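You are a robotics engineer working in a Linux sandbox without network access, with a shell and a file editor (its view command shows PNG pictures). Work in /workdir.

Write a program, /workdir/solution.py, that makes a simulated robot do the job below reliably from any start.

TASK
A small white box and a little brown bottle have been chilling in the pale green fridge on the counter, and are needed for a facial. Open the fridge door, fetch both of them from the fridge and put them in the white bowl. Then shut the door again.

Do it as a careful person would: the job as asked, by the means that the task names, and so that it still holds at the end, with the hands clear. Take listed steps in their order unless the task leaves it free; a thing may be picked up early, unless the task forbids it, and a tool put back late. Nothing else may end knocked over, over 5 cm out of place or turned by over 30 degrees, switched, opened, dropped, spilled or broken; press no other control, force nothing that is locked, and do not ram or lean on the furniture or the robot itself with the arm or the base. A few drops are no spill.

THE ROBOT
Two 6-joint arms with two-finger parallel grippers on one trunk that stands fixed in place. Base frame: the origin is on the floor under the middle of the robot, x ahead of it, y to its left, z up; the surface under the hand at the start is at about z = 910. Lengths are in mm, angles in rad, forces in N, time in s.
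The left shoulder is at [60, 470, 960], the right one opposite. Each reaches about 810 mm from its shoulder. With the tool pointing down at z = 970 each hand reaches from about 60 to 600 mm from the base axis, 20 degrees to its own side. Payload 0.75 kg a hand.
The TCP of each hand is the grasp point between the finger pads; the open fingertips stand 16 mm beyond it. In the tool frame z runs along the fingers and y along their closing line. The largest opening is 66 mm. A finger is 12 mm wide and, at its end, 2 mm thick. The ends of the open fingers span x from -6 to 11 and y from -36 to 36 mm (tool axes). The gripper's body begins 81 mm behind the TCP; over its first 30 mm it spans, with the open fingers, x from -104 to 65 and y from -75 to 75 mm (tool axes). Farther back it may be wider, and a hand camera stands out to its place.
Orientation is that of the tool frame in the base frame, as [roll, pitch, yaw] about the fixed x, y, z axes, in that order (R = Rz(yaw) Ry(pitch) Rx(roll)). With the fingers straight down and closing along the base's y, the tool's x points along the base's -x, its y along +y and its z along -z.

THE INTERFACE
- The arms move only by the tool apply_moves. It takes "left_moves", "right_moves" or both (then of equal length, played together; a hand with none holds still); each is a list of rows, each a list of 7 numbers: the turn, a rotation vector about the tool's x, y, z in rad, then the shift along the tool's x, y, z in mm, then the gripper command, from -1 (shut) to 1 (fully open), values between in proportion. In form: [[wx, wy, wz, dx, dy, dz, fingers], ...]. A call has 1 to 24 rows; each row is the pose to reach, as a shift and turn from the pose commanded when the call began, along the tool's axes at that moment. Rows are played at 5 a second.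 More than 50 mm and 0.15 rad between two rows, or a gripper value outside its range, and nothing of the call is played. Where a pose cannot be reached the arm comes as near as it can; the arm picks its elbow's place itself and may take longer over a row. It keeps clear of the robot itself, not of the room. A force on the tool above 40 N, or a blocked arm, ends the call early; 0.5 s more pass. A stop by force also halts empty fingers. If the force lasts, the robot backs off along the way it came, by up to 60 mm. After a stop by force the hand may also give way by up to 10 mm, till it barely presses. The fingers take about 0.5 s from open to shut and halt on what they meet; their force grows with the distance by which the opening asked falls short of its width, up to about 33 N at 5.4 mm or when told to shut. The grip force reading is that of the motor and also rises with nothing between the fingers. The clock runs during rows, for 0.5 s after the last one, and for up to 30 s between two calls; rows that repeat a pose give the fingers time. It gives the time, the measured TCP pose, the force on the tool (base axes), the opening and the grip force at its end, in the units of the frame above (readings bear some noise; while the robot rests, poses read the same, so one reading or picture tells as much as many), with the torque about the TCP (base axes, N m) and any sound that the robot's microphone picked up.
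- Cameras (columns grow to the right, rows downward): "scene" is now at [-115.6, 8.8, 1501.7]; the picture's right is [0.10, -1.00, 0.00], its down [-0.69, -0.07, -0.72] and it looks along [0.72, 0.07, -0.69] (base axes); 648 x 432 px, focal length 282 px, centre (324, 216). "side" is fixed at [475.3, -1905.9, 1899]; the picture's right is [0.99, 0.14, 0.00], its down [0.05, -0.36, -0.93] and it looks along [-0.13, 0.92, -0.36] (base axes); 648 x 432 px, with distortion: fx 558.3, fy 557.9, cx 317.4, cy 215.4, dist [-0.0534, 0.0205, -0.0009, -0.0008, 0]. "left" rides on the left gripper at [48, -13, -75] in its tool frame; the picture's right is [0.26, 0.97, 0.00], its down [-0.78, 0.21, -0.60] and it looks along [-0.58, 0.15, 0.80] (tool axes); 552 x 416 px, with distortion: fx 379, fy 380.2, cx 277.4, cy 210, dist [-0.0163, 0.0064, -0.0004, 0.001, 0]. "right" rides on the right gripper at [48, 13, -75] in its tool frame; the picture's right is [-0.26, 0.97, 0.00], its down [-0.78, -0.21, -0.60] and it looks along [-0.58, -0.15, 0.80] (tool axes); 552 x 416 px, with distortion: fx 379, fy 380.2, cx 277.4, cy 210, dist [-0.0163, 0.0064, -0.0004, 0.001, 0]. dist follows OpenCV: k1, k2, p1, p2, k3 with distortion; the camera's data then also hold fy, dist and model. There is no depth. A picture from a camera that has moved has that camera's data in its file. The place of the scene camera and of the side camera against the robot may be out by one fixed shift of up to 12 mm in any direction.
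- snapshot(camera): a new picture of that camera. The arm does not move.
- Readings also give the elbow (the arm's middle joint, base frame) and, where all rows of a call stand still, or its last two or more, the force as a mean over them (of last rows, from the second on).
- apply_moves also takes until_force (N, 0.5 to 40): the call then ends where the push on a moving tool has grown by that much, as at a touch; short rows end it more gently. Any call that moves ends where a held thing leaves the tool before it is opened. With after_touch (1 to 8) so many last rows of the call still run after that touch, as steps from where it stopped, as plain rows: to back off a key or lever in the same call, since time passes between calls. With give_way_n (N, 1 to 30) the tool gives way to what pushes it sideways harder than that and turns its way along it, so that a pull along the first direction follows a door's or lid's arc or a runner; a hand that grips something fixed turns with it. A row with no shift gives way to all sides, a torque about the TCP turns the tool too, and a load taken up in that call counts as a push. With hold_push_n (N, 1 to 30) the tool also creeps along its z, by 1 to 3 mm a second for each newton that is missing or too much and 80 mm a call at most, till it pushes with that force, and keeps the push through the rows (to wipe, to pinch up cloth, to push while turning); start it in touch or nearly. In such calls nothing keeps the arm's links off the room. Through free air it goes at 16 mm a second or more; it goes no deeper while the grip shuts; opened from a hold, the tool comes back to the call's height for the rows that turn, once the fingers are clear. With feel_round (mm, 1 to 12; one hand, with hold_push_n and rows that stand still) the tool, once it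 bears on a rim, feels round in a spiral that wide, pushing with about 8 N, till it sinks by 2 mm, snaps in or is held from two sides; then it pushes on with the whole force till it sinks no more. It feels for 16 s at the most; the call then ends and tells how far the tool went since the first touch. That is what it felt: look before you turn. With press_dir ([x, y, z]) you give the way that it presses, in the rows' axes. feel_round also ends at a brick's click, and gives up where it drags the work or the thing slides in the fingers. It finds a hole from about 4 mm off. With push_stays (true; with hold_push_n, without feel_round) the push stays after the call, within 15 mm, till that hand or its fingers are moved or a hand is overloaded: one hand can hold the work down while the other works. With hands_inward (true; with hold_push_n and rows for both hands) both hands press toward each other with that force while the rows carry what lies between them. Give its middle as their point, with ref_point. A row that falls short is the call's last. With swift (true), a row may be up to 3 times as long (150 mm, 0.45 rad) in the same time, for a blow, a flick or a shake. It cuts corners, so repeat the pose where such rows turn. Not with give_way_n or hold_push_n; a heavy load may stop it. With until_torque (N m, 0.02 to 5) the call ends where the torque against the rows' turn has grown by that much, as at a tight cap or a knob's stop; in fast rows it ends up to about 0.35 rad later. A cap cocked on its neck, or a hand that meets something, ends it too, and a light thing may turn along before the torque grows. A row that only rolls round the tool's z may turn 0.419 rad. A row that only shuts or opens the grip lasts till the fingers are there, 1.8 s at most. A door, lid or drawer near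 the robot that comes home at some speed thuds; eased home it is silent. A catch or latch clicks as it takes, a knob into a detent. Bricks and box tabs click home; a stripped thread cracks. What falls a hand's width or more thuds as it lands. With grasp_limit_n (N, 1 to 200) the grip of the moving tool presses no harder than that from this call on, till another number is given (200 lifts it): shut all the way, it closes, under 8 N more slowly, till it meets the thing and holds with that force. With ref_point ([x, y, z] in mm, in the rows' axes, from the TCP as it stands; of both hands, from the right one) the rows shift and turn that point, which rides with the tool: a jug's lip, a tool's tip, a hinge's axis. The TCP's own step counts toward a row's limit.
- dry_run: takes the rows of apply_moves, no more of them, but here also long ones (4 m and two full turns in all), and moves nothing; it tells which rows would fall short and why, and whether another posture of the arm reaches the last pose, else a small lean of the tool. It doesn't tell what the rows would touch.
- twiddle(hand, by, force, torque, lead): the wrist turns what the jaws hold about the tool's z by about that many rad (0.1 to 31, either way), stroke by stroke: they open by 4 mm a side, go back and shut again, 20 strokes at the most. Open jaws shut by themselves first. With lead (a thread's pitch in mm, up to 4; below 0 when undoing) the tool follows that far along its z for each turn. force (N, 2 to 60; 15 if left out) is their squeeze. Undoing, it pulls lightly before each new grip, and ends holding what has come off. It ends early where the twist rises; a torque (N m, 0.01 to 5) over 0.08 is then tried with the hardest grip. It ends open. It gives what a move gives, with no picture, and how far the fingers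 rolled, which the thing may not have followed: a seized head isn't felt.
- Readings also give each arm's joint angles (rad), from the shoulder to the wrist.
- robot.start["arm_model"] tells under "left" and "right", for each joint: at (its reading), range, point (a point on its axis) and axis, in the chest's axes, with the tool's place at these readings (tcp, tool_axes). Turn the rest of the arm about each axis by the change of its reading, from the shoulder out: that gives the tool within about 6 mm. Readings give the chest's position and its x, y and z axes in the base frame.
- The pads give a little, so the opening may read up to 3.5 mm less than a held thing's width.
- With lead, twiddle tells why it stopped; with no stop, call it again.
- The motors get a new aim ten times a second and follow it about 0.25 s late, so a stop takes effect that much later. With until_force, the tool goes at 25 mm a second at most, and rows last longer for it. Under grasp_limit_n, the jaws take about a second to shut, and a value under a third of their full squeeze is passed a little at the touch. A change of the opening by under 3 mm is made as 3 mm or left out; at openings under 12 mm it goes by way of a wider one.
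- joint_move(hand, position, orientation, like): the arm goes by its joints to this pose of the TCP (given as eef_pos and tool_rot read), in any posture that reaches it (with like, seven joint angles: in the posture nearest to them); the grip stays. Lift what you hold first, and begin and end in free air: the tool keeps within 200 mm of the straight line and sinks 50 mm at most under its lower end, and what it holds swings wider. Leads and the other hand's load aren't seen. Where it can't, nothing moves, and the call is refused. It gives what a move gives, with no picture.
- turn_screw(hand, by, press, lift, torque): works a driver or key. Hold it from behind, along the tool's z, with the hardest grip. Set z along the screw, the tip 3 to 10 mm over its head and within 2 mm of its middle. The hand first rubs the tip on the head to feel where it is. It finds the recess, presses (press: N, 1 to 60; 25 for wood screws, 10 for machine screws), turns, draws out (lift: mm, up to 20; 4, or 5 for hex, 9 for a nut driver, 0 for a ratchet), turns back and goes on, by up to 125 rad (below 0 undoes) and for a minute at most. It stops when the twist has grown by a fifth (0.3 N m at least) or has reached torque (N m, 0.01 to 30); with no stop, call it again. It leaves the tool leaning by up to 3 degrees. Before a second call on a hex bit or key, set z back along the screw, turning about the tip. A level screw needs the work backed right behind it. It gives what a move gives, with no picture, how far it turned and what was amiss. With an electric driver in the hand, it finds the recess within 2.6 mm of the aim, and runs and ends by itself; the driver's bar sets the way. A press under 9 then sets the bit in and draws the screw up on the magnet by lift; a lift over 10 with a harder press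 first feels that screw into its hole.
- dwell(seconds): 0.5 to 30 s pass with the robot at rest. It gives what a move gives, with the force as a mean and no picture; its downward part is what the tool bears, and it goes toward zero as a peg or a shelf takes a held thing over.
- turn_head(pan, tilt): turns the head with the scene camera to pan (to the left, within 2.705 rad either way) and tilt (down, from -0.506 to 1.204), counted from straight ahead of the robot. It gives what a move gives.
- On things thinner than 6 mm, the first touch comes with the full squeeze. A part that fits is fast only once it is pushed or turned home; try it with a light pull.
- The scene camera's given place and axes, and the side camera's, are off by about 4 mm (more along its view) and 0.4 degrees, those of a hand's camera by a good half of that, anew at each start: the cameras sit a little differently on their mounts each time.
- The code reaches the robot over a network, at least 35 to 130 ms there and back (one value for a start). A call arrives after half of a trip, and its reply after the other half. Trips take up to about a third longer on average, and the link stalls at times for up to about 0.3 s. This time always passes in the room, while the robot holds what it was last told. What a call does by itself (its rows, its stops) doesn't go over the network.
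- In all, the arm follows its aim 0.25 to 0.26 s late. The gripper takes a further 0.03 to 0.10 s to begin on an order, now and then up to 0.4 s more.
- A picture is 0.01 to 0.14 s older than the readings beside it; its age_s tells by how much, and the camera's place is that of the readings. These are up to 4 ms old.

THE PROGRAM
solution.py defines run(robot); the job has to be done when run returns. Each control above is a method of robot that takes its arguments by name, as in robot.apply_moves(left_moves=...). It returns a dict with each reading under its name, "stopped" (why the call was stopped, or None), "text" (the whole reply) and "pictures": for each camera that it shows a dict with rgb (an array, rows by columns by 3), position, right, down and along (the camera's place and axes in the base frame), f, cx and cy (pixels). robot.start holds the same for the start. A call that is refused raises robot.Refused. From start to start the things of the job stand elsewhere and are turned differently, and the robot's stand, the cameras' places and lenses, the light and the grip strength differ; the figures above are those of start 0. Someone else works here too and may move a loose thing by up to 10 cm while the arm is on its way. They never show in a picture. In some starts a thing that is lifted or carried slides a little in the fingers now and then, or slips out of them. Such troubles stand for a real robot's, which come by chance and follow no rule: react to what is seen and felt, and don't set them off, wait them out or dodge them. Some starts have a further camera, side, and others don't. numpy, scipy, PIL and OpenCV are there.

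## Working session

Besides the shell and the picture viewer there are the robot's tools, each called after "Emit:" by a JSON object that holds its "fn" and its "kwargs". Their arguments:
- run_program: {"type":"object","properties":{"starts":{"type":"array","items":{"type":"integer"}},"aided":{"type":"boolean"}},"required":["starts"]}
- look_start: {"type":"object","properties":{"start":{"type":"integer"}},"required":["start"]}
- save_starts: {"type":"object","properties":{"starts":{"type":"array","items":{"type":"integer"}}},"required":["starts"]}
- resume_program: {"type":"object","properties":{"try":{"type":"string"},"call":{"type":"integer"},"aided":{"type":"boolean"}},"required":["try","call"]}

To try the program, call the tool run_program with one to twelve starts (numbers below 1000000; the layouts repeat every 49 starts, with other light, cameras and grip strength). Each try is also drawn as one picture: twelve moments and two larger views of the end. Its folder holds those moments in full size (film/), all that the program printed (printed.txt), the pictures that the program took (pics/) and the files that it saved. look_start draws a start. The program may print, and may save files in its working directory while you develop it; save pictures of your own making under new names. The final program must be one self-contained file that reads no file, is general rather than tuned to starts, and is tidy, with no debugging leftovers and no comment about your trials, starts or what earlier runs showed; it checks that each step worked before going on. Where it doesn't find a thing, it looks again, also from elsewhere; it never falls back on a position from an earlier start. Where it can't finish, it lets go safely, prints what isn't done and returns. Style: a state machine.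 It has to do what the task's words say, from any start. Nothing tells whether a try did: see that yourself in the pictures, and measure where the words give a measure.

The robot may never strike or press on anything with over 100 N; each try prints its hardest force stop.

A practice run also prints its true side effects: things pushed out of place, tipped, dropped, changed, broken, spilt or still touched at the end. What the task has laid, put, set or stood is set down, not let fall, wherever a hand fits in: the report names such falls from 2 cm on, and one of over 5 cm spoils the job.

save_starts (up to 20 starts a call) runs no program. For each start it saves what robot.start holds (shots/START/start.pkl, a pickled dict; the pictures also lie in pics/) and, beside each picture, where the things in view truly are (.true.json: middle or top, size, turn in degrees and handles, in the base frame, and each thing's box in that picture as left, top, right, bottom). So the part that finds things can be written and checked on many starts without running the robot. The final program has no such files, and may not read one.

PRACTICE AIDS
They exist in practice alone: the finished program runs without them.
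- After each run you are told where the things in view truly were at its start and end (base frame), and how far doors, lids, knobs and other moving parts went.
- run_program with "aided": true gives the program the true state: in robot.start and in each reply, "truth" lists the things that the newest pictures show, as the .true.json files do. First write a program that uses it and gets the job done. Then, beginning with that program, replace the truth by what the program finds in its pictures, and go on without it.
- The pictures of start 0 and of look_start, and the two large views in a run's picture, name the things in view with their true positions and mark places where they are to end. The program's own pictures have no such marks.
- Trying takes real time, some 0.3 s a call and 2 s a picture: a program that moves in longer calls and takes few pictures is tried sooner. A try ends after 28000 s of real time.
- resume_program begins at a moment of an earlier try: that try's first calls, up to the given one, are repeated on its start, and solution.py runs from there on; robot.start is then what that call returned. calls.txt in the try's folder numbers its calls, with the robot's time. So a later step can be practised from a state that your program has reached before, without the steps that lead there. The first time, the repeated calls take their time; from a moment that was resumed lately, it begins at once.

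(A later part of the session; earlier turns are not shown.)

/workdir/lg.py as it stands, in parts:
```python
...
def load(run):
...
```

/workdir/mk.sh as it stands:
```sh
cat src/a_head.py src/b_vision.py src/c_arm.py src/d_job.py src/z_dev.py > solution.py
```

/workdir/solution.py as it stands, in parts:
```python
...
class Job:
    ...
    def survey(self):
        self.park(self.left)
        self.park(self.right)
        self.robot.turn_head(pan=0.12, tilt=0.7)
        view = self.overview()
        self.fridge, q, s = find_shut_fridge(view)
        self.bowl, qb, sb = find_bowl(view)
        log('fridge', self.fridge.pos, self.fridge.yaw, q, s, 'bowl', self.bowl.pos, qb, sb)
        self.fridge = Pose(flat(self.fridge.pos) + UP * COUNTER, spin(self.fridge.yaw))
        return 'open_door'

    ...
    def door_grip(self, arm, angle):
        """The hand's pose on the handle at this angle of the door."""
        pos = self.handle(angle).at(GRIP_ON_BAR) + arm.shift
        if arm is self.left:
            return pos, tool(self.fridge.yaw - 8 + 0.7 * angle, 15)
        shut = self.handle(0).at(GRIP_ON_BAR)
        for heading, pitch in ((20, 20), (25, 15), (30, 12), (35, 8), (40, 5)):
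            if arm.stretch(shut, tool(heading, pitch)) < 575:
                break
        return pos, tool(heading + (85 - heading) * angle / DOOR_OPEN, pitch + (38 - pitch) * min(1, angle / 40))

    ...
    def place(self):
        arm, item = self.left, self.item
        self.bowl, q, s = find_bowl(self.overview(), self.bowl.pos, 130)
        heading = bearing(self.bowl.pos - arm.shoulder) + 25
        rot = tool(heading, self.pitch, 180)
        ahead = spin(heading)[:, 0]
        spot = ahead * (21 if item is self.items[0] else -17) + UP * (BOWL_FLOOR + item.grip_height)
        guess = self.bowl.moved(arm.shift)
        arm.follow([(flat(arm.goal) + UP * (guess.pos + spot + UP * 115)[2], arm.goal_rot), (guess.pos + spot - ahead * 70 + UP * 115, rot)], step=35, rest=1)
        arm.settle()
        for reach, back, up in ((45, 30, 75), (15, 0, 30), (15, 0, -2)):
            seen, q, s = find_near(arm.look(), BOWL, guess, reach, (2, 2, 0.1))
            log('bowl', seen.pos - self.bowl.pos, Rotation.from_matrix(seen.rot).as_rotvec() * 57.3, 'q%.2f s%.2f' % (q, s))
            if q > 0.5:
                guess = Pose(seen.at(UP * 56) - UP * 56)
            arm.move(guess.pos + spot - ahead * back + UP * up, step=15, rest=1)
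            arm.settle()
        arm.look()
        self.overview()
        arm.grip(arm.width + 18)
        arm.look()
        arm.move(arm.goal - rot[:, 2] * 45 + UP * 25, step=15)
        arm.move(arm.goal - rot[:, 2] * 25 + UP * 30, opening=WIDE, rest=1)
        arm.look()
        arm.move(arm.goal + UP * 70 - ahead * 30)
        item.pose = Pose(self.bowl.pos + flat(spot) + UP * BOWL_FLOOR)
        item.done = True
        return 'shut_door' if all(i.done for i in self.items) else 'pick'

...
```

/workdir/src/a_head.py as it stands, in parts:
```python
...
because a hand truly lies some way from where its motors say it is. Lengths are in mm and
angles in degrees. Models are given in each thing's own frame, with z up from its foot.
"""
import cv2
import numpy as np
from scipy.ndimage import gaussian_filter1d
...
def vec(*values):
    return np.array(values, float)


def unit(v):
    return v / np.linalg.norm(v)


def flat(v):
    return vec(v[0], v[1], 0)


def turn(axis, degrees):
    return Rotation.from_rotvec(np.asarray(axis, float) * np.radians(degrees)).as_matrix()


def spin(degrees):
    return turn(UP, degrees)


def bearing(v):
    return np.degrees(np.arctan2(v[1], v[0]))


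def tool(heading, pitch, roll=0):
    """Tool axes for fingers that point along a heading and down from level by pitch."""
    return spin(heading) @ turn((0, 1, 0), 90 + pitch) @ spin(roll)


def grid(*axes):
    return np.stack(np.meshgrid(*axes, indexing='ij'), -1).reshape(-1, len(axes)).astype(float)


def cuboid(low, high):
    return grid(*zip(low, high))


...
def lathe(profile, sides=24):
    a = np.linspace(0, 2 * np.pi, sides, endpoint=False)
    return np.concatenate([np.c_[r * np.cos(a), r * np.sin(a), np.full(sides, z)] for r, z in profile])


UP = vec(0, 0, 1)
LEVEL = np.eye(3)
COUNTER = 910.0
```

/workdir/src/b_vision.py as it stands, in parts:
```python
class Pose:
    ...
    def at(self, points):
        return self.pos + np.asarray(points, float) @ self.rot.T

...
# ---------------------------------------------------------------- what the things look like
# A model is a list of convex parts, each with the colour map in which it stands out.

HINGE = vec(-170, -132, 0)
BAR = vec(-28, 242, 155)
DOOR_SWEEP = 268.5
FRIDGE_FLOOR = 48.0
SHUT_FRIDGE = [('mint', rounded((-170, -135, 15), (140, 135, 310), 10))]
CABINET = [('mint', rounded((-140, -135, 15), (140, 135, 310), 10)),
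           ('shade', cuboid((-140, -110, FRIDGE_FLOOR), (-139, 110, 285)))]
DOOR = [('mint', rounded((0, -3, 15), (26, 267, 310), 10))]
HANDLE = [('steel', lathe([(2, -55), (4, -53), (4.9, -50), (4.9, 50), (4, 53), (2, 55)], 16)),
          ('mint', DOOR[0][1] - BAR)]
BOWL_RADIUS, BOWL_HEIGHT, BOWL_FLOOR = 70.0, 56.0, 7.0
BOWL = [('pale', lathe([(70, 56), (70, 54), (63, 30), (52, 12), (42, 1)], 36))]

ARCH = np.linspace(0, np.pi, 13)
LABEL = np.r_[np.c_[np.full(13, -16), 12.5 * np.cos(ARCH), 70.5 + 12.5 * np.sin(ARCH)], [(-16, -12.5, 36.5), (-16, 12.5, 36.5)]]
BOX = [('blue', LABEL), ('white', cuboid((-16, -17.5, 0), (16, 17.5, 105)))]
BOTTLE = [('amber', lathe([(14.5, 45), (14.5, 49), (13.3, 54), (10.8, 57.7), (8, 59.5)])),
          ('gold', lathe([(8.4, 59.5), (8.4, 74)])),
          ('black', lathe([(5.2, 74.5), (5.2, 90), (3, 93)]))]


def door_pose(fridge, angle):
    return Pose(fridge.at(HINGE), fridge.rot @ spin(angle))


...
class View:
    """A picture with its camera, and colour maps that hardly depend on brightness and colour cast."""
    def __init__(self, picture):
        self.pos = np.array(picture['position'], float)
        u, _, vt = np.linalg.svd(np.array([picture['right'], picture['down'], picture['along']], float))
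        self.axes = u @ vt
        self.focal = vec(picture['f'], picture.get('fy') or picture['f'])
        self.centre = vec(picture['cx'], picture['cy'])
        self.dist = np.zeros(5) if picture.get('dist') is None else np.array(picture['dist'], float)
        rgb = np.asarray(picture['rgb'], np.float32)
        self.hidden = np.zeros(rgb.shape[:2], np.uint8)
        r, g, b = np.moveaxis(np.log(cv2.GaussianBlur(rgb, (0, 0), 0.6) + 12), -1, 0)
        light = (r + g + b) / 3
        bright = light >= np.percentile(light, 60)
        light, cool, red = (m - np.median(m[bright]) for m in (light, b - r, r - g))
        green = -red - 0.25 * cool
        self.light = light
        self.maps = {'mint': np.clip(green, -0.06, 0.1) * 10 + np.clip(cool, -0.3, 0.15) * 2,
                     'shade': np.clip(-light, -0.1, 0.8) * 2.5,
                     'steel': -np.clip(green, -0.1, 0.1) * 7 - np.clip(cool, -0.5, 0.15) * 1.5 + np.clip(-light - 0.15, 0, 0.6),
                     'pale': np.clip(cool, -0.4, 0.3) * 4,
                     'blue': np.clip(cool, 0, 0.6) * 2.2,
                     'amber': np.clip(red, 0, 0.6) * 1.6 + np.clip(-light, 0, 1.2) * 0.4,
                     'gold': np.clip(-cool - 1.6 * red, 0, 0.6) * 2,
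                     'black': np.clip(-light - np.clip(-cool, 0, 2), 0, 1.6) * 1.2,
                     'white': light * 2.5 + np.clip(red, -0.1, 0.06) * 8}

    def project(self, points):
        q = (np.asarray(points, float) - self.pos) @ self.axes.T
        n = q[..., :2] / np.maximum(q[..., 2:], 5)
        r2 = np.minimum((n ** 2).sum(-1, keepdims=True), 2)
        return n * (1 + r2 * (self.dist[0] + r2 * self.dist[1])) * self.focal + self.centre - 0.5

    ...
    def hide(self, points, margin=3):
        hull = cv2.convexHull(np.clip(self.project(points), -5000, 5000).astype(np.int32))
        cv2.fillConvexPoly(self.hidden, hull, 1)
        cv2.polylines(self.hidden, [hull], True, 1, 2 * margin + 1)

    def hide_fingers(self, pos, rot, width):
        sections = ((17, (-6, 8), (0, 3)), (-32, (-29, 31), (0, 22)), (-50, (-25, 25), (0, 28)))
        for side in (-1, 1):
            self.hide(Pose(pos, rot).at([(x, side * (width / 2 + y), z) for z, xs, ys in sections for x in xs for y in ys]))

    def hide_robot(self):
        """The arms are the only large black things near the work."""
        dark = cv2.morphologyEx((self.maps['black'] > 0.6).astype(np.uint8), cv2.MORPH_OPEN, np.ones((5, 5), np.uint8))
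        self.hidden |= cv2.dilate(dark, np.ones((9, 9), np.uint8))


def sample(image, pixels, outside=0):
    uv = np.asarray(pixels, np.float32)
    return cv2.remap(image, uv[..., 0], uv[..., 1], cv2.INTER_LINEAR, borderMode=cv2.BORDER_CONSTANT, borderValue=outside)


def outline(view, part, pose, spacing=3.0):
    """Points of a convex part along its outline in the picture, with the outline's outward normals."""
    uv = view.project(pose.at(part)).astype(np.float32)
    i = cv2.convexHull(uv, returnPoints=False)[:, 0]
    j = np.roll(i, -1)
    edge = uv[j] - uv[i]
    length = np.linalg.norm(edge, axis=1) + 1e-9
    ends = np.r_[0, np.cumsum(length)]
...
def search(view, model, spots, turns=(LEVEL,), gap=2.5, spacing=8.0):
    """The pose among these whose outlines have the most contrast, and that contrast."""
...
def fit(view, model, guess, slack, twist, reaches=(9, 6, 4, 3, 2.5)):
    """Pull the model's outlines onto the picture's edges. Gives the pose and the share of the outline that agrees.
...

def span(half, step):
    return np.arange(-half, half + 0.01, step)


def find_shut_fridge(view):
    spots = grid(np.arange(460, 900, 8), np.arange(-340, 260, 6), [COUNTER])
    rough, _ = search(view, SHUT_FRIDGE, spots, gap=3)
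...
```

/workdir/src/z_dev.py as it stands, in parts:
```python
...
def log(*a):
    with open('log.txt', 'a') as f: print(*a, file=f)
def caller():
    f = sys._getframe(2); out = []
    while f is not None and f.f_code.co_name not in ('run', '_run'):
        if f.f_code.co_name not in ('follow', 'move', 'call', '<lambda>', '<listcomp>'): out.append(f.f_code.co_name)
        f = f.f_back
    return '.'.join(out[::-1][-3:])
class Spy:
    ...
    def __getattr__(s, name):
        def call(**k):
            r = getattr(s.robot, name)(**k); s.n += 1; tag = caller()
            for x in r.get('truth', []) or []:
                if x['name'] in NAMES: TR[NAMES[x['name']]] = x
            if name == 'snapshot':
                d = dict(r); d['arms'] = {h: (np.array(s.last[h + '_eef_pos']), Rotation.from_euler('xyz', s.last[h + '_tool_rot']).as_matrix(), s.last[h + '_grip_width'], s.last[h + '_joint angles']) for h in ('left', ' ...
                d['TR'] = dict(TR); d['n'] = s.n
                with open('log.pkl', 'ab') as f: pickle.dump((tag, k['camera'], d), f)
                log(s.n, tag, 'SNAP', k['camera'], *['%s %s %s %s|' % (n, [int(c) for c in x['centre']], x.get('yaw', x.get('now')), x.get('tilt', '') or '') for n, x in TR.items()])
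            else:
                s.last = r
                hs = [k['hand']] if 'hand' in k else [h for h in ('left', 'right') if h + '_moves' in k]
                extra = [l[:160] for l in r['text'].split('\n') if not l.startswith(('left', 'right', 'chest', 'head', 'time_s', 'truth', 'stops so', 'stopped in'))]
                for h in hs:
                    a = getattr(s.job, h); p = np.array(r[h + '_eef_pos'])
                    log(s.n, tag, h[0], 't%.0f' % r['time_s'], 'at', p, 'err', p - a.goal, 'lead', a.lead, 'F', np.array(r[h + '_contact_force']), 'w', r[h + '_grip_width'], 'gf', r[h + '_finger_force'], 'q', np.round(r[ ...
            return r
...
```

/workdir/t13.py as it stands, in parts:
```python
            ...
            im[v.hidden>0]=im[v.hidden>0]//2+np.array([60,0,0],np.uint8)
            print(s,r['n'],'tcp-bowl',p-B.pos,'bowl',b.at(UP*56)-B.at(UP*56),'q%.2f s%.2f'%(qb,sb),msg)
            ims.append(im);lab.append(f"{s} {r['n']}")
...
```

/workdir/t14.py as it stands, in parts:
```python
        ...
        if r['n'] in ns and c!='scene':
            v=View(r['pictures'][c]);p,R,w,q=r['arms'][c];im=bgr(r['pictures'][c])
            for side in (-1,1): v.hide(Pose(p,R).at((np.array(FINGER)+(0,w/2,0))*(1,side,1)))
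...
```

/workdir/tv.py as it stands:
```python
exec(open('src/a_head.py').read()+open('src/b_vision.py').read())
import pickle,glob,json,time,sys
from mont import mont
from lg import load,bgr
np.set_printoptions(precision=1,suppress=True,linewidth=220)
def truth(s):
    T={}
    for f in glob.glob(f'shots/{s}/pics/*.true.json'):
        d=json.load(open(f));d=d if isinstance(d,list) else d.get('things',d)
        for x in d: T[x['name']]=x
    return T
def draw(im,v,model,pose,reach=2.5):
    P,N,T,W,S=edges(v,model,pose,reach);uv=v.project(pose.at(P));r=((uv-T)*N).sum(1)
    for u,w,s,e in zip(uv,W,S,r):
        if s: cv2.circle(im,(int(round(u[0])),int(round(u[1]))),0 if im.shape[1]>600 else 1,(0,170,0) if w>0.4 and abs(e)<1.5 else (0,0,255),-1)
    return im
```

View /workdir/m.png

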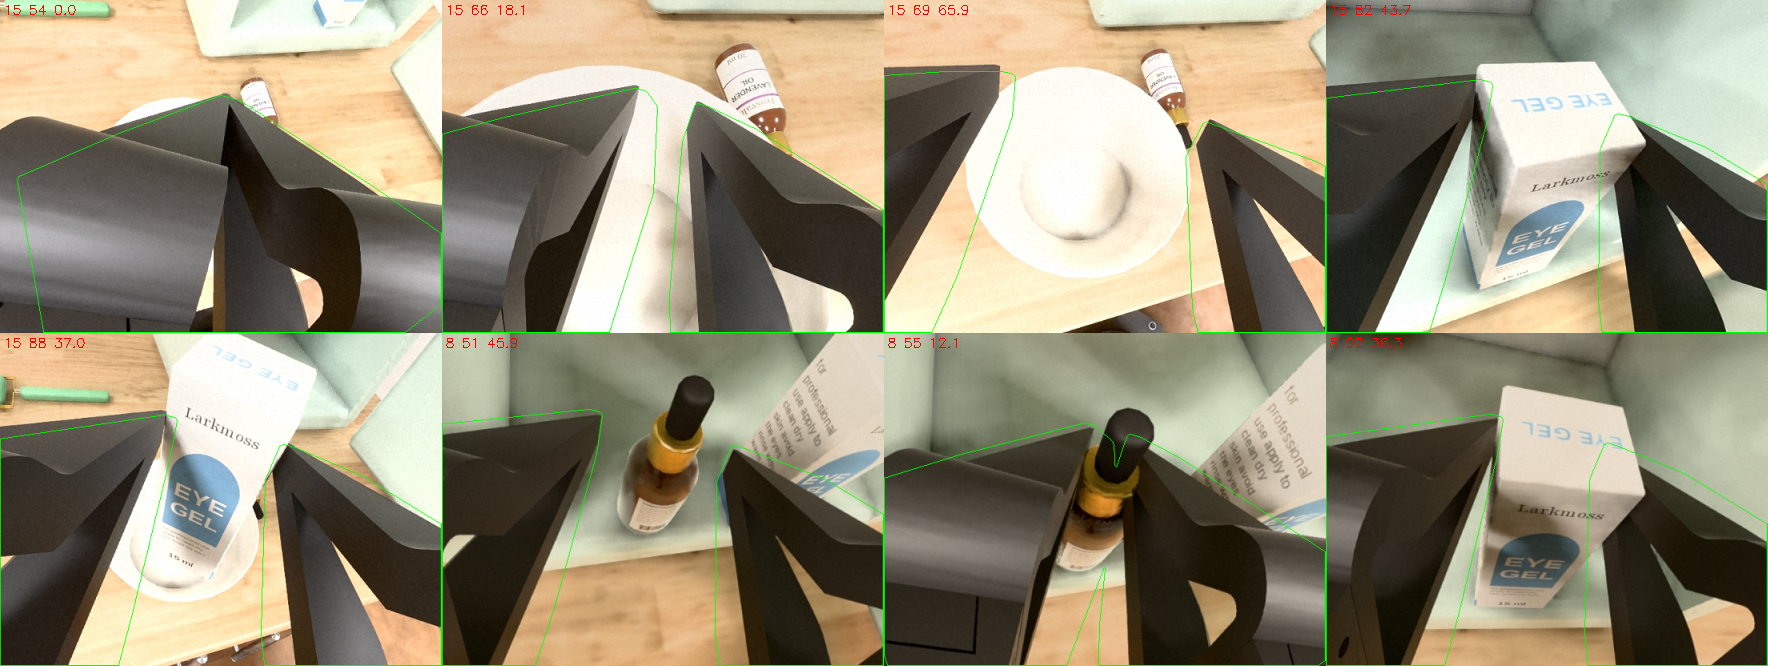

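View /workdir/m2.png

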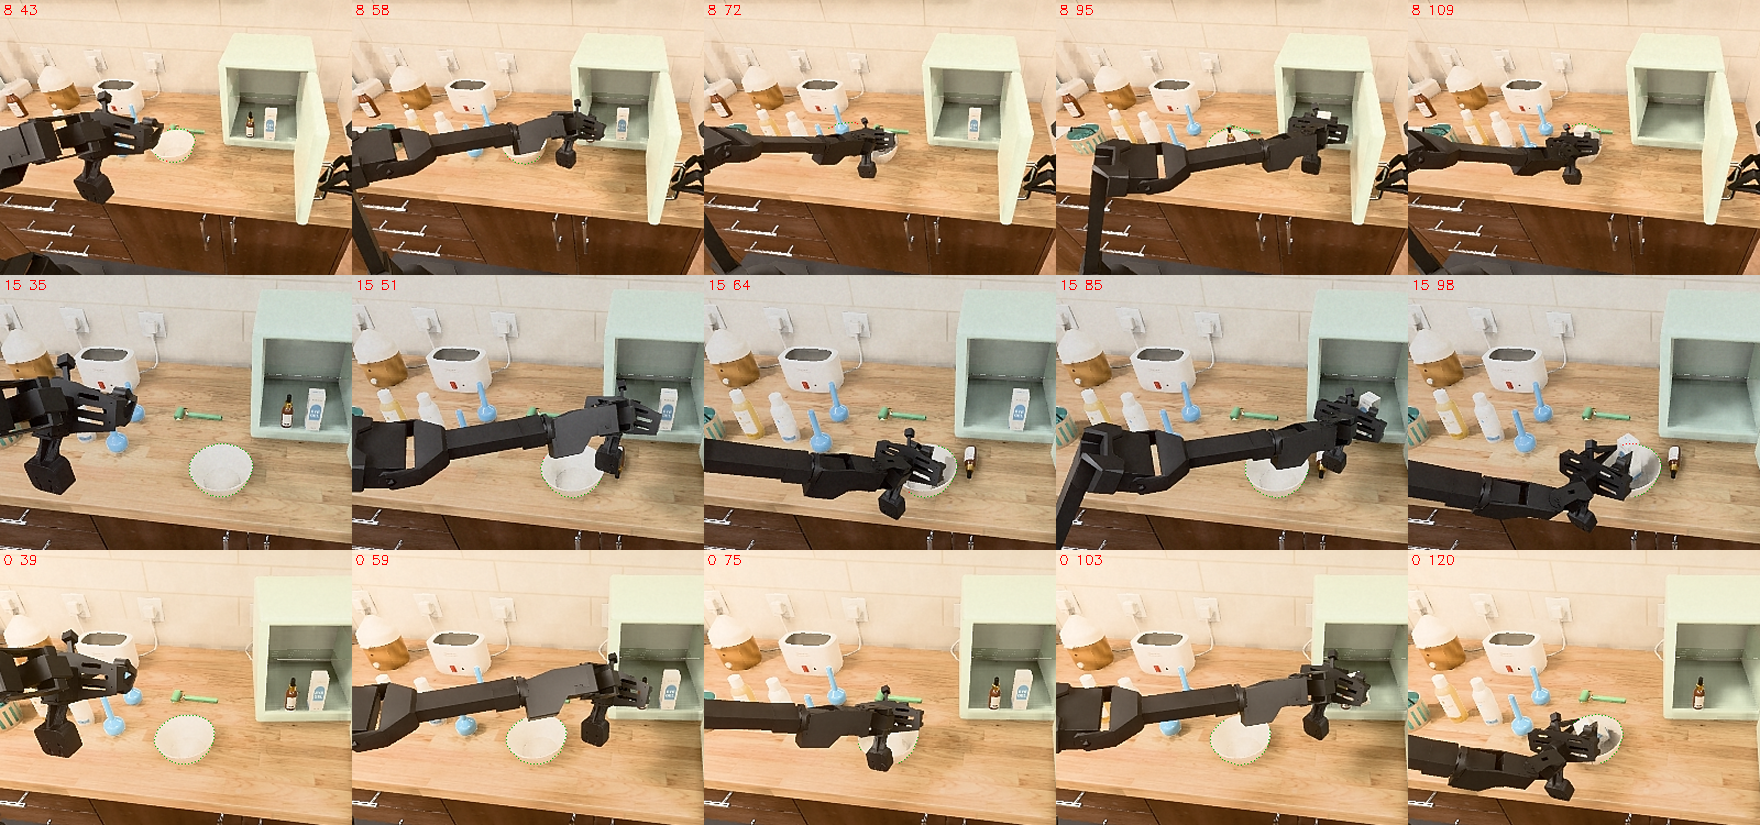

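```bash
cd /workdir && cp -r src src_014 && python3 - <<'E'
import re
s=open('src/b_vision.py').read()
s=s.replace('''ARCH = np.linspace(0, np.pi, 13)
LABEL = np.r_[np.c_[np.full(13, -16), 12.5 * np.cos(ARCH), 70.5 + 12.5 * np.sin(ARCH)], [(-16, -12.5, 36.5), (-16, 12.5, 36.5)]]
BOX = [('blue', LABEL), ('white', cuboid((-16, -17.5, 0), (16, 17.5, 105)))]
BOTTLE = [('amber', lathe([(14.5, 45), (14.5, 49), (13.3, 54), (10.8, 57.7), (8, 59.5)])),
          ('gold', lathe([(8.4, 59.5), (8.4, 74)])),
          ('black', lathe([(5.2, 74.5), (5.2, 90), (3, 93)]))]
''','''ARCH = [(-16, 12.5 * np.cos(a), 18 + 12.5 * np.sin(a)) for a in np.linspace(0, np.pi, 13)]
LABEL = np.array(ARCH + [(-16, -12.5, -16), (-16, 12.5, -16)])
CARTON = cuboid((-16, -17.5, -52.5), (16, 17.5, 52.5))
FLASK = lathe([(14.5, -46.5), (14.5, 2.5), (8.4, 27.5), (4, 46.5)])
BOTTLE = [('amber', lathe([(14.5, -1.5), (14.5, 2.5), (13.3, 7.5), (10.8, 11.2), (8, 13)])),
          ('gold', lathe([(8.4, 13), (8.4, 27.5)])),
          ('black', lathe([(5.2, 28), (5.2, 43.5), (3, 46.5)]))]
''')
s=s.replace('''        sections = ((17, (-6, 8), (0, 3)), (-32, (-29, 31), (0, 22)), (-50, (-25, 25), (0, 28)))
        for side in (-1, 1):
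            self.hide(Pose(pos, rot).at([(x, side * (width / 2 + y), z) for z, xs, ys in sections for x in xs for y in ys]))
''','''        edges_of_finger = ((8, 0, 17), (8, 3, 17), (25, 0, -30), (20, 22, -34), (27, 0, -52), (24, 28, -52))
        for side in (-1, 1):
            self.hide(Pose(pos, rot).at([(a * x, side * (width / 2 + 1 + y), z) for x, y, z in edges_of_finger for a in (-1, 1)]))
''')
s=s.replace('''    def hide_robot(self):
        """The arms are the only large black things near the work."""
        dark = cv2.morphologyEx((self.maps['black'] > 0.6).astype(np.uint8), cv2.MORPH_OPEN, np.ones((5, 5), np.uint8))
        self.hidden |= cv2.dilate(dark, np.ones((9, 9), np.uint8))
''','''    def hide_robot(self):
        """The arms are the only large black things near the work."""
        dark = cv2.morphologyEx((self.maps['black'] > 0.6).astype(np.uint8), cv2.MORPH_OPEN, np.ones((7, 7), np.uint8))
        self.hidden |= cv2.dilate(dark, np.ones((9, 9), np.uint8))

    def hide_unchanged(self, earlier):
        change = cv2.GaussianBlur(self.colour - earlier.colour, (0, 0), 1.0)
        change = np.abs(change - np.median(change, axis=(0, 1))).max(2) > 0.14
        self.hidden |= 1 - cv2.dilate(change.astype(np.uint8), np.ones((9, 9), np.uint8))

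    def copy(self):
        twin = copy.copy(self)
        twin.hidden = self.hidden.copy()
        return twin

    def shows(self, points):
        return sample(self.hidden, self.project(points)[None], 1)[0] == 0
''')
s=s.replace('''        r, g, b = np.moveaxis(np.log(cv2.GaussianBlur(rgb, (0, 0), 0.6) + 12), -1, 0)
''','''        self.colour = np.log(cv2.GaussianBlur(rgb, (0, 0), 0.6) + 12)
        r, g, b = np.moveaxis(self.colour, -1, 0)
''').replace("        self.light = light\n","")
i=s.index('def span(half')
s=s[:i]+'''def find_on_counter(view, model, guess, reach, twist):
    """Find a large thing that stands on the counter, within reach and twist of where it is expected."""
    for step, turn_step in ((7, 5), (3, 2)):
        spots = guess.pos + grid(span(reach, step), span(reach, step), [0])
        guess, score = search(view, model, spots, [spin(a) @ guess.rot for a in span(twist, turn_step)], spacing=6)
        reach, twist = min(reach, 12), min(twist, 4)
    pose, share = fit(view, model, guess, (12, 12, 0.7), (0.2, 0.2, 3 if twist else 0.1), (5, 4, 3, 2.5))
    return Pose(flat(pose.pos) + UP * COUNTER, spin(pose.yaw)), share, score


def find_handle(view, guess, reach):
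    ahead = unit(flat(guess.pos - view.pos))
    spots = guess.pos + grid(span(24, 8), span(reach, 2), span(25, 5)) @ np.array([ahead, np.cross(UP, ahead), UP])
    rough, _ = search(view, HANDLE, spots, [turn(ahead, a) @ guess.rot for a in span(9, 3)], gap=4)
    return fit(view, HANDLE, rough, (10, 10, 10), (3, 3, 3))


def find_near(view, model, guess, reach, turns=(LEVEL,), twist=(4, 4, 0.1)):
    """Find a small thing in a hand camera's picture, within reach of where it is expected."""
    sight = guess.pos - view.pos
    ahead = unit(sight)
    step = np.linalg.norm(sight) / 75
    offsets = grid(span(reach * 2 / 3, 10), span(reach, step), span(reach, step))
    across = unit(np.cross(view.axes[1], ahead))
    spots = guess.pos + offsets @ np.array([ahead, across, np.cross(ahead, across)])
    rough, _ = search(view, model, spots, [rot @ guess.rot for rot in turns], gap=5)
    return fit(view, model, rough, (10, 10, 10), twist)

'''
s=s.replace("# A model is a list of convex parts, each with the colour map in which it stands out.","# A model is a list of convex parts, each with the colour map in which it stands out. The fridge\n# and the bowl have their origin at their foot, the door at its hinge, the rest in their middle.")
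s=s.replace("def door_pose(","def door_pose(")
open('src/b_vision.py','w').write(s)
a=open('src/a_head.py').read()
a=a.replace("import cv2\n","import copy\nfrom collections import Counter\n\nimport cv2\n").replace(" Models are given in each thing's own frame, with z up from its foot.","")
a=a.replace('''def grid(*axes):''','''def span(half, step):
    """Steps from -half to half, zero among them."""
    return step * np.arange(-(half // step), half // step + 1)


def grid(*axes):''')
open('src/a_head.py','w').write(a)
E
cat > src/c_arm.py <<'E'

# ---------------------------------------------------------------- arms

UPPER_ARM, FOREARM, HAND = np.hypot(60, 300), 300.0, 200.0
FULL_STRETCH = 604.0
WIDE = 66.0
SAG = vec(0, 0, 4)


class Trouble(Exception):
    """A step did not work; the text tells how."""


class Arm:
    """One arm. Its poses are in its own readings: the head camera's frame plus `shift`.

    `goal` is where the hand should be, and `aim`, which is the goal plus `lead`, is what the motors are told.
    """

    def __init__(self, robot, side):
        self.robot, self.side = robot, side
        self.sign = 1 if side == 'left' else -1
        self.shoulder = vec(60, 470 * self.sign, 960)
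        self.lead, self.shift, self.opening = SAG, vec(0, 0, 0), WIDE
        self.heard_click = False
        self.read(robot.start)
        self.stay()

    def read(self, reply):
        self.pos = np.array(reply[self.side + '_eef_pos'], float)
        self.rot = Rotation.from_euler('xyz', reply[self.side + '_tool_rot']).as_matrix()
        self.force = np.array(reply[self.side + '_contact_force'], float)
        self.angles = np.array(reply[self.side + '_joint angles'], float)
        self.width = reply[self.side + '_grip_width']
        self.stopped = reply.get('stopped')
        self.heard_click |= any('heard' in line and 'click' in line for line in reply.get('text', '').splitlines())

    def stay(self):
        """After a stop the robot aims at where the hand is."""
        self.aim, self.goal, self.goal_rot = self.pos.copy(), self.pos - self.lead, self.rot.copy()

    def wrist(self, pos, rot):
        return pos - rot[:, 2] * HAND - self.shoulder

    def stretch(self, pos, rot):
        return np.linalg.norm(self.wrist(pos, rot))

    def joints(self, pos, rot):
        """Joint angles (rad) with the elbow up and the wrist bent the usual way."""
        w = self.wrist(pos, rot)
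        bend = np.arccos(np.clip((w @ w - UPPER_ARM ** 2 - FOREARM ** 2) / (2 * UPPER_ARM * FOREARM), -1, 1))
        lean = np.arctan2(np.hypot(w[0], w[1]), w[2]) - np.arctan2(FOREARM * np.sin(bend), UPPER_ARM + FOREARM * np.cos(bend))
        m = (spin(bearing(w)) @ turn((0, 1, 0), np.degrees(lean + bend))).T @ rot
        crank, s = np.arctan2(60, 300), -self.sign
        return vec(s * np.radians(bearing(w)), lean - crank, 0, bend + crank, s * np.arctan2(m[1, 2], m[0, 2]),
                   np.arccos(np.clip(m[2, 2], -1, 1)), s * np.arctan2(m[2, 1], -m[2, 0]))

    def leeway(self, pos, rot):
        """How far the pose is from the ends of the arm's reach and joints, and from a straight wrist, roughly in mm."""
        q = self.joints(pos, rot)
        return min(0.6 * (600 - self.stretch(pos, rot)), 60 * (q[5] - 0.3), 60 * (2.15 - q[5]), 120 * (3.02 - abs(q[6])))

    def within_reach(self, pos, rot):
        w = self.wrist(pos, rot)
        return pos - unit(w) * max(0, np.linalg.norm(w) - FULL_STRETCH)

    def try_follow(self, poses, step=30, opening=None, rest=0, **options):
        """Go through the poses in straight lines. False if the robot stopped on the way."""
        if opening is not None:
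            self.opening = min(opening, WIDE)
        path, pos0, rot0 = [], self.aim, self.goal_rot
        for pos, rot in poses:
            pos = self.within_reach(pos + self.lead, rot)
            swing = Rotation.from_matrix(rot0.T @ rot).as_rotvec()
            n = int(max(np.linalg.norm(pos - pos0) / step, np.linalg.norm(swing) / 0.12)) + 1
            path += [(pos0 + (pos - pos0) * f, rot0 @ Rotation.from_rotvec(swing * f).as_matrix())
                     for f in np.arange(1, n + 1) / n]
            pos0, rot0 = pos, rot
        path += path[-1:] * rest
        while path:
            part, path = path[:24], path[24:]
            axes = self.goal_rot.T
            rows = [[*Rotation.from_matrix(axes @ rot).as_rotvec().tolist(), *(axes @ (pos - self.aim)).tolist(),
                     float(self.opening / WIDE * 2 - 1)] for pos, rot in part]
            self.read(self.robot.apply_moves(**{self.side + '_moves': rows}, **options))
            if self.stopped:
                self.stay()
                return False
            self.aim, self.goal_rot = part[-1]
        self.goal = np.array(poses[-1][0], float)
        return True

    def follow(self, poses, **options):
        if not self.try_follow(poses, **options):
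            raise Trouble(f'the {self.side} arm was stopped: {self.stopped}')

    def move(self, pos, rot=None, **options):
        self.follow([(pos, self.goal_rot if rot is None else rot)], **options)

    def settle(self, tolerance=2.5, tries=2):
        """In free air, aim past the goal by as much as the soft joints fall short of it."""
        for _ in range(tries):
            miss = self.within_reach(self.goal, self.goal_rot) - self.pos
            if np.linalg.norm(miss) < tolerance:
                break
            self.lead = np.clip(self.lead + 0.8 * miss, (-9, -9, -8), (9, 9, 18))
            self.try_follow([(self.goal, self.goal_rot)], rest=1)

    def relax(self):
        """Stop pushing sideways."""
        self.lead = UP * self.lead[2]
        self.try_follow([(flat(self.pos) + UP * self.goal[2], self.goal_rot)], step=12, rest=1)

    def grip(self, opening, **options):
        self.try_follow([(self.goal, self.goal_rot)], opening=opening, rest=1, **options)

    def travel(self, pos, rot, **options):
        """Go to a pose through free air; by the joints where the wrist has far to turn."""
        self.lead = SAG
        angles = self.joints(pos, rot)
        if np.abs(angles - self.angles)[4:].max() < 1.2:
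            return self.move(pos, rot, step=45, **options)
        self.read(self.robot.joint_move(hand=self.side, position=(pos + self.lead).tolist(), like=angles.tolist(),
                                        orientation=Rotation.from_matrix(rot).as_euler('xyz').tolist()))
        if self.stopped:
            self.stay()
            raise Trouble(f'the {self.side} arm was stopped: {self.stopped}')
        self.aim, self.goal, self.goal_rot = pos + self.lead, pos.copy(), rot

    def look(self, past_fingers=True):
        view = View(self.robot.snapshot(camera=self.side)['pictures'][self.side])
        if past_fingers:
            view.hide_fingers(self.pos, self.rot, self.width)
        return view

E
cat > src/d_job.py <<'E'

# ---------------------------------------------------------------- room for the hand

FRIDGE_BLOCKS = [((-140, 110, 0), (140, 135, 310)), ((-140, -135, 0), (140, -110, 310)),
                 ((-140, -135, 0), (140, 135, FRIDGE_FLOOR)), ((-140, -135, 285), (140, 135, 310)),
                 ((-130, -110, 186), (140, 110, 194)), ((110, -135, 0), (140, 135, 310))]
HAND_BODY = np.concatenate([grid((-20, 20), span(75, 15), (-81, -96, -111)), cuboid((40, -30, -88), (65, 30, -68)),
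                            cuboid((-104, -22, -90), (-50, 22, -81)), cuboid((-111, -22, -116), (-75, 22, -96)),
                            lathe([(35, -130), (35, -165), (35, -200)], 8)])


def finger_points(opening):
    return np.array([(x * a, y * (opening / 2 + b), z) for x in (-1, 1) for y in (-1, 1)
                     for a, b, z in ((6, 2, 16), (14, 9, 0), (21, 16, -16), (28, 22, -32), (25, 28, -60))])


def gap_to_block(points, low, high):
    beyond = np.maximum(np.subtract(low, points), np.subtract(points, high))
    return (np.linalg.norm(np.maximum(beyond, 0), axis=1) + np.minimum(beyond.max(1), 0)).min()


def gap_to_column(points, radius, low, high):
    beyond = np.c_[np.linalg.norm(points[:, :2], axis=1) - radius, np.maximum(low - points[:, 2], points[:, 2] - high)]
    return (np.linalg.norm(np.maximum(beyond, 0), axis=1) + np.minimum(beyond.max(1), 0)).min()


# ---------------------------------------------------------------- the two things to fetch

class Item:
    """A thing to fetch. It is taken near its top, by fingers that lean toward its foot."""
    pose = None
    inside = True
    in_bowl = False

    @property
    def lying(self):
        return self.pose.lean > 45

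    def grip_pose(self, pose, around, lean):
        rot = pose.rot @ tool(around, lean, 180)
        return pose.at(UP * self.grip_height) + rot[:, 2] * (-5 if self.lying else self.depth), rot

    def is_held(self, width):
        return self.widths[0] < width < self.widths[1]


class Bottle(Item):
    name, hull, colour = 'bottle', FLASK, 'amber'
    radius, half_width, half_height = 15, 14.5, 46.5
    grip_height, depth, opening, squeeze, widths = 20.5, 3, 46, 15, (5, 32)

    def model(self, inside, lying):
        return BOTTLE

    def headings(self):
        return [0]

    def misfit(self, around):
        return 0


class Box(Item):
    name, hull, colour = 'box', CARTON, 'blue'
    radius, half_width, half_height = 22, 16.5, 52.5
    grip_height, depth, opening, squeeze, widths = 33.5, 6, WIDE, 8, (26, 51)

    def model(self, inside, lying):
        faces = [('white' if inside else 'pale', CARTON)]
        return faces + [('blue', LABEL)] if inside and not lying else faces

    def headings(self):
        return span(45, 15)

    def misfit(self, around):
        return abs((around + 45) % 90 - 45)


# ---------------------------------------------------------------- the job

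DOOR_OPEN, HANDOVER = 95.0, 28.0
GRIP_ON_BAR = vec(0, 0, -8)
HEAD_POSES = ((0.12, 0.7), (-0.05, 0.62), (0.35, 0.8), (0.12, 0.5))
WAITING = vec(280, 300, 1200), tool(-5, 30, 180)
LYING = [spin(a) @ turn((0, 1, 0), 90) for a in range(0, 360, 15)]


class Job:
    """The states are the methods from `survey` on; each returns the name of the next one."""

    def __init__(self, robot):
        self.robot = robot
        self.left, self.right = Arm(robot, 'left'), Arm(robot, 'right')
        self.items = [Bottle(), Box()]
        self.item = self.plan = None
        self.fridge = self.bowl = self.bowl_shift = self.before = None
        self.angle = 0.0
        self.on_handle = None
        self.catch_is_stiff = self.door_is_shut = False
        self.tries = Counter()

    # -- looking with the head

    def overview(self):
        view = View(self.robot.snapshot(camera='scene')['pictures']['scene'])
        view.hide_robot()
        return view

    def overviews(self):
        """The usual picture, then others with the head turned elsewhere."""
        yield self.overview()
        for pan, tilt in HEAD_POSES[1:]:
            self.robot.turn_head(pan=pan, tilt=tilt)
            view = self.overview()
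            self.robot.turn_head(pan=HEAD_POSES[0][0], tilt=HEAD_POSES[0][1])
            yield view

    def see_bowl(self, view, reach=130):
        guess = self.bowl or Pose(vec(420, 230, COUNTER))
        bowl, share, score = find_on_counter(view, BOWL, guess, reach, 0)
        log('   see_bowl', bowl.pos, 'q%.2f s%.2f' % (share, score))
        if share > 0.6 and score > 0.3:
            self.bowl = bowl
        return self.bowl is bowl

    def see_cabinet(self, view):
        view = view.copy()
        view.hide(door_pose(self.fridge, self.angle).at(DOOR[0][1]))
        fridge, share, score = find_on_counter(view, CABINET, self.fridge, 50, 20)
        log('   see_cabinet', fridge.pos, round(fridge.yaw, 1), 'q%.2f s%.2f' % (share, score))
        if share > 0.35:
            self.fridge = fridge
        return self.fridge is fridge

    def see_door(self):
        """Measure the door's angle; the hands have to be away from it."""
        for view in self.overviews():
            door, share, score = find_on_counter(view, DOOR, door_pose(self.fridge, self.angle), 35, 30)
            log('   see_door', door.pos, round(door.yaw, 1), 'q%.2f s%.2f' % (share, score))
            if share > 0.35:
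                self.angle = door.yaw - self.fridge.yaw
                if not self.see_cabinet(view) or self.angle < 50:
                    self.fridge = Pose(door.pos - self.fridge.rot @ HINGE, self.fridge.rot)
                self.angle = door.yaw - self.fridge.yaw
                return
        raise Trouble("I can't see the door")

    def see_in_fridge(self, view, item):
        spots = self.fridge.at(grid(np.arange(-132, 80, 4), span(96, 3), [FRIDGE_FLOOR + item.half_height]))
        model = item.model(True, False)
        pose, score = search(view, model, spots, [self.fridge.rot], gap=1.5, spacing=2.5)
        log('   see_in_fridge', item.name, pose.pos, 's%.2f' % score)
        if score > 0.3:
            item.pose, item.inside = fit(view, model, pose, (5, 5, 0.5), (0.1, 0.1, 0.1), (2, 1.5))[0], True
        return score > 0.3

    def see_anywhere(self, view, item, gap=1.5):
        """Look for the item standing or lying, on the counter and on the fridge's floor."""
        view.hide(self.bowl.at(BOWL[0][1]), 1)
        for other in self.items:
            if other is not item and other.pose:
                view.hide(other.pose.at(other.hull), 1)
        counter = grid(np.arange(200, 760, 4), np.arange(-340, 540, 4), [COUNTER])
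        counter = counter[(np.abs(self.fridge.local(counter)[:, :2]) > (150, 145)).any(1)]
        floor = self.fridge.at(grid(np.arange(-136, 80, 4), span(96, 4), [FRIDGE_FLOOR]))
        best = 0.27
        for inside, surface in ((False, counter), (True, floor)):
            for lying, height, turns in ((False, item.half_height, [spin(a) for a in item.headings()]), (True, item.half_width, LYING)):
                spots = surface + UP * height
                spots = spots[np.concatenate([view.shows(some) for some in np.array_split(spots, 4)])]
                if len(spots):
                    pose, score = search(view, item.model(inside, lying), spots, turns, gap=gap, spacing=2 * gap)
                    log('   see_anywhere', item.name, inside, lying, len(spots), pose.pos, pose.rot[:, 2], 's%.2f' % score)
                    if score > best:
                        best, item.pose, item.inside = score, pose, inside
        return item.pose is not None

    # -- the door

    def park(self, arm):
        arm.travel(vec(260, 450 * arm.sign, 1200), tool(0, 75), opening=WIDE)

    def handle(self, angle):
        door = door_pose(self.fridge, angle)
        return Pose(door.at(BAR), door.rot)

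    def door_grip(self, arm, angle):
        """The hand's pose on the handle at this angle of the door."""
        pos = self.handle(angle).at(GRIP_ON_BAR) + arm.shift
        if arm is self.left:
            rot = tool(self.fridge.yaw - 8 + 0.7 * angle, 15)
        else:
            shut = self.handle(0).at(GRIP_ON_BAR)
            heading, pitch = next((pair for pair in ((20, 20), (25, 15), (30, 12), (35, 8))
                                   if arm.stretch(shut, tool(*pair)) < 575), (40, 5))
            rot = tool(heading + (85 - heading) * angle / DOOR_OPEN, pitch + (38 - pitch) * min(1, angle / 40))
        return pos - rot[:, 2] * 4, rot

    def door_hand(self, angle):
        """The right hand works the door, but for a nearly shut one that is out of its reach."""
        pos, rot = self.door_grip(self.right, 0)
        far = self.right.stretch(pos - self.right.shift, rot) > 580
        return self.left if far and angle < HANDOVER - 8 else self.right

    def take_handle(self, arm):
        if self.on_handle is arm:
            arm.grip(0, grasp_limit_n=200)
        else:
            self.leave_handle()
            self.park(arm)
            pos, rot = self.door_grip(arm, self.angle)
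            arm.follow([(pos - rot[:, 2] * 160 + vec(0, 60 * arm.sign, 60), rot), (pos - rot[:, 2] * 125, rot)],
                       step=45, opening=WIDE, rest=1)
            handle, found = self.handle(self.angle), False
            for reach, back, opening in ((50, 70, WIDE), (50, 25, 38)):
                arm.settle()
                seen, share = find_handle(arm.look(), handle.moved(arm.shift), 14 if found else reach)
                log('   handle', seen.pos - handle.pos, 'q%.2f' % share)
                if share > 0.45:
                    arm.shift, found = seen.pos - handle.pos, True
                elif not found and back < 50:
                    raise Trouble("I can't see the handle")
                pos, rot = self.door_grip(arm, self.angle)
                arm.move(pos - rot[:, 2] * back, step=20, opening=opening, rest=1)
            arm.settle()
            self.on_handle = arm
            arm.move(pos, step=12)
            arm.grip(0, grasp_limit_n=200)
            arm.shift, arm.lead = arm.shift + flat(arm.pos - pos), UP * arm.lead[2]
        self.check_handle(arm)

    def check_handle(self, arm):
        if not 5 < arm.width < 16:
            raise Trouble('the handle is not between the fingers')

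    def leave_handle(self):
        arm, self.on_handle = self.on_handle, None
        if arm:
            arm.relax()
            arm.grip(36)
            arm.try_follow([(arm.goal - arm.goal_rot[:, 2] * back + UP * up, arm.goal_rot) for back, up in ((35, 0), (90, 20))], step=20)
            self.park(arm)

    def soft_way(self, arm):
        """The part of a pull through the fridge's middle along which the arm is a soft spring: the turn of its waist."""
        way = unit(np.cross(UP, arm.wrist(arm.pos, arm.rot)))
        return way * (way @ unit(flat(self.handle(0).pos - self.fridge.pos)))

    def unlatch(self, arm):
        """Pull the door off its catch. False if the fridge would rather slide."""
        start, out, soft = arm.pos.copy(), -self.fridge.rot[:, 0], self.soft_way(arm)
        pos, rot = self.door_grip(arm, self.angle)
        for k in range(1, 9):
            arm.try_follow([(pos + soft * 6.5 * k + out * (4 + 1.2 * k), rot)])
            log('   advance %.1f T %.1f' % ((arm.pos - start) @ out, -arm.force @ soft))
            if (arm.pos - start) @ out > 11:
                break
        for angle, part in ((4, 0.6), (6, 0.3), (8, 0)):
            pos, rot = self.door_grip(arm, angle)
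            arm.try_follow([(pos + soft * 6.5 * k * part, rot)], step=8)
            log('   advance %.1f T %.1f' % ((arm.pos - start) @ out, -arm.force @ soft))
        self.check_handle(arm)
        expected = door_pose(self.fridge, 6)
        door, share, _ = find_on_counter(self.overview(), DOOR, expected, 35, 0)
        slid = abs(self.fridge.local(door.pos)[1] - HINGE[1]) if share > 0.2 else 0
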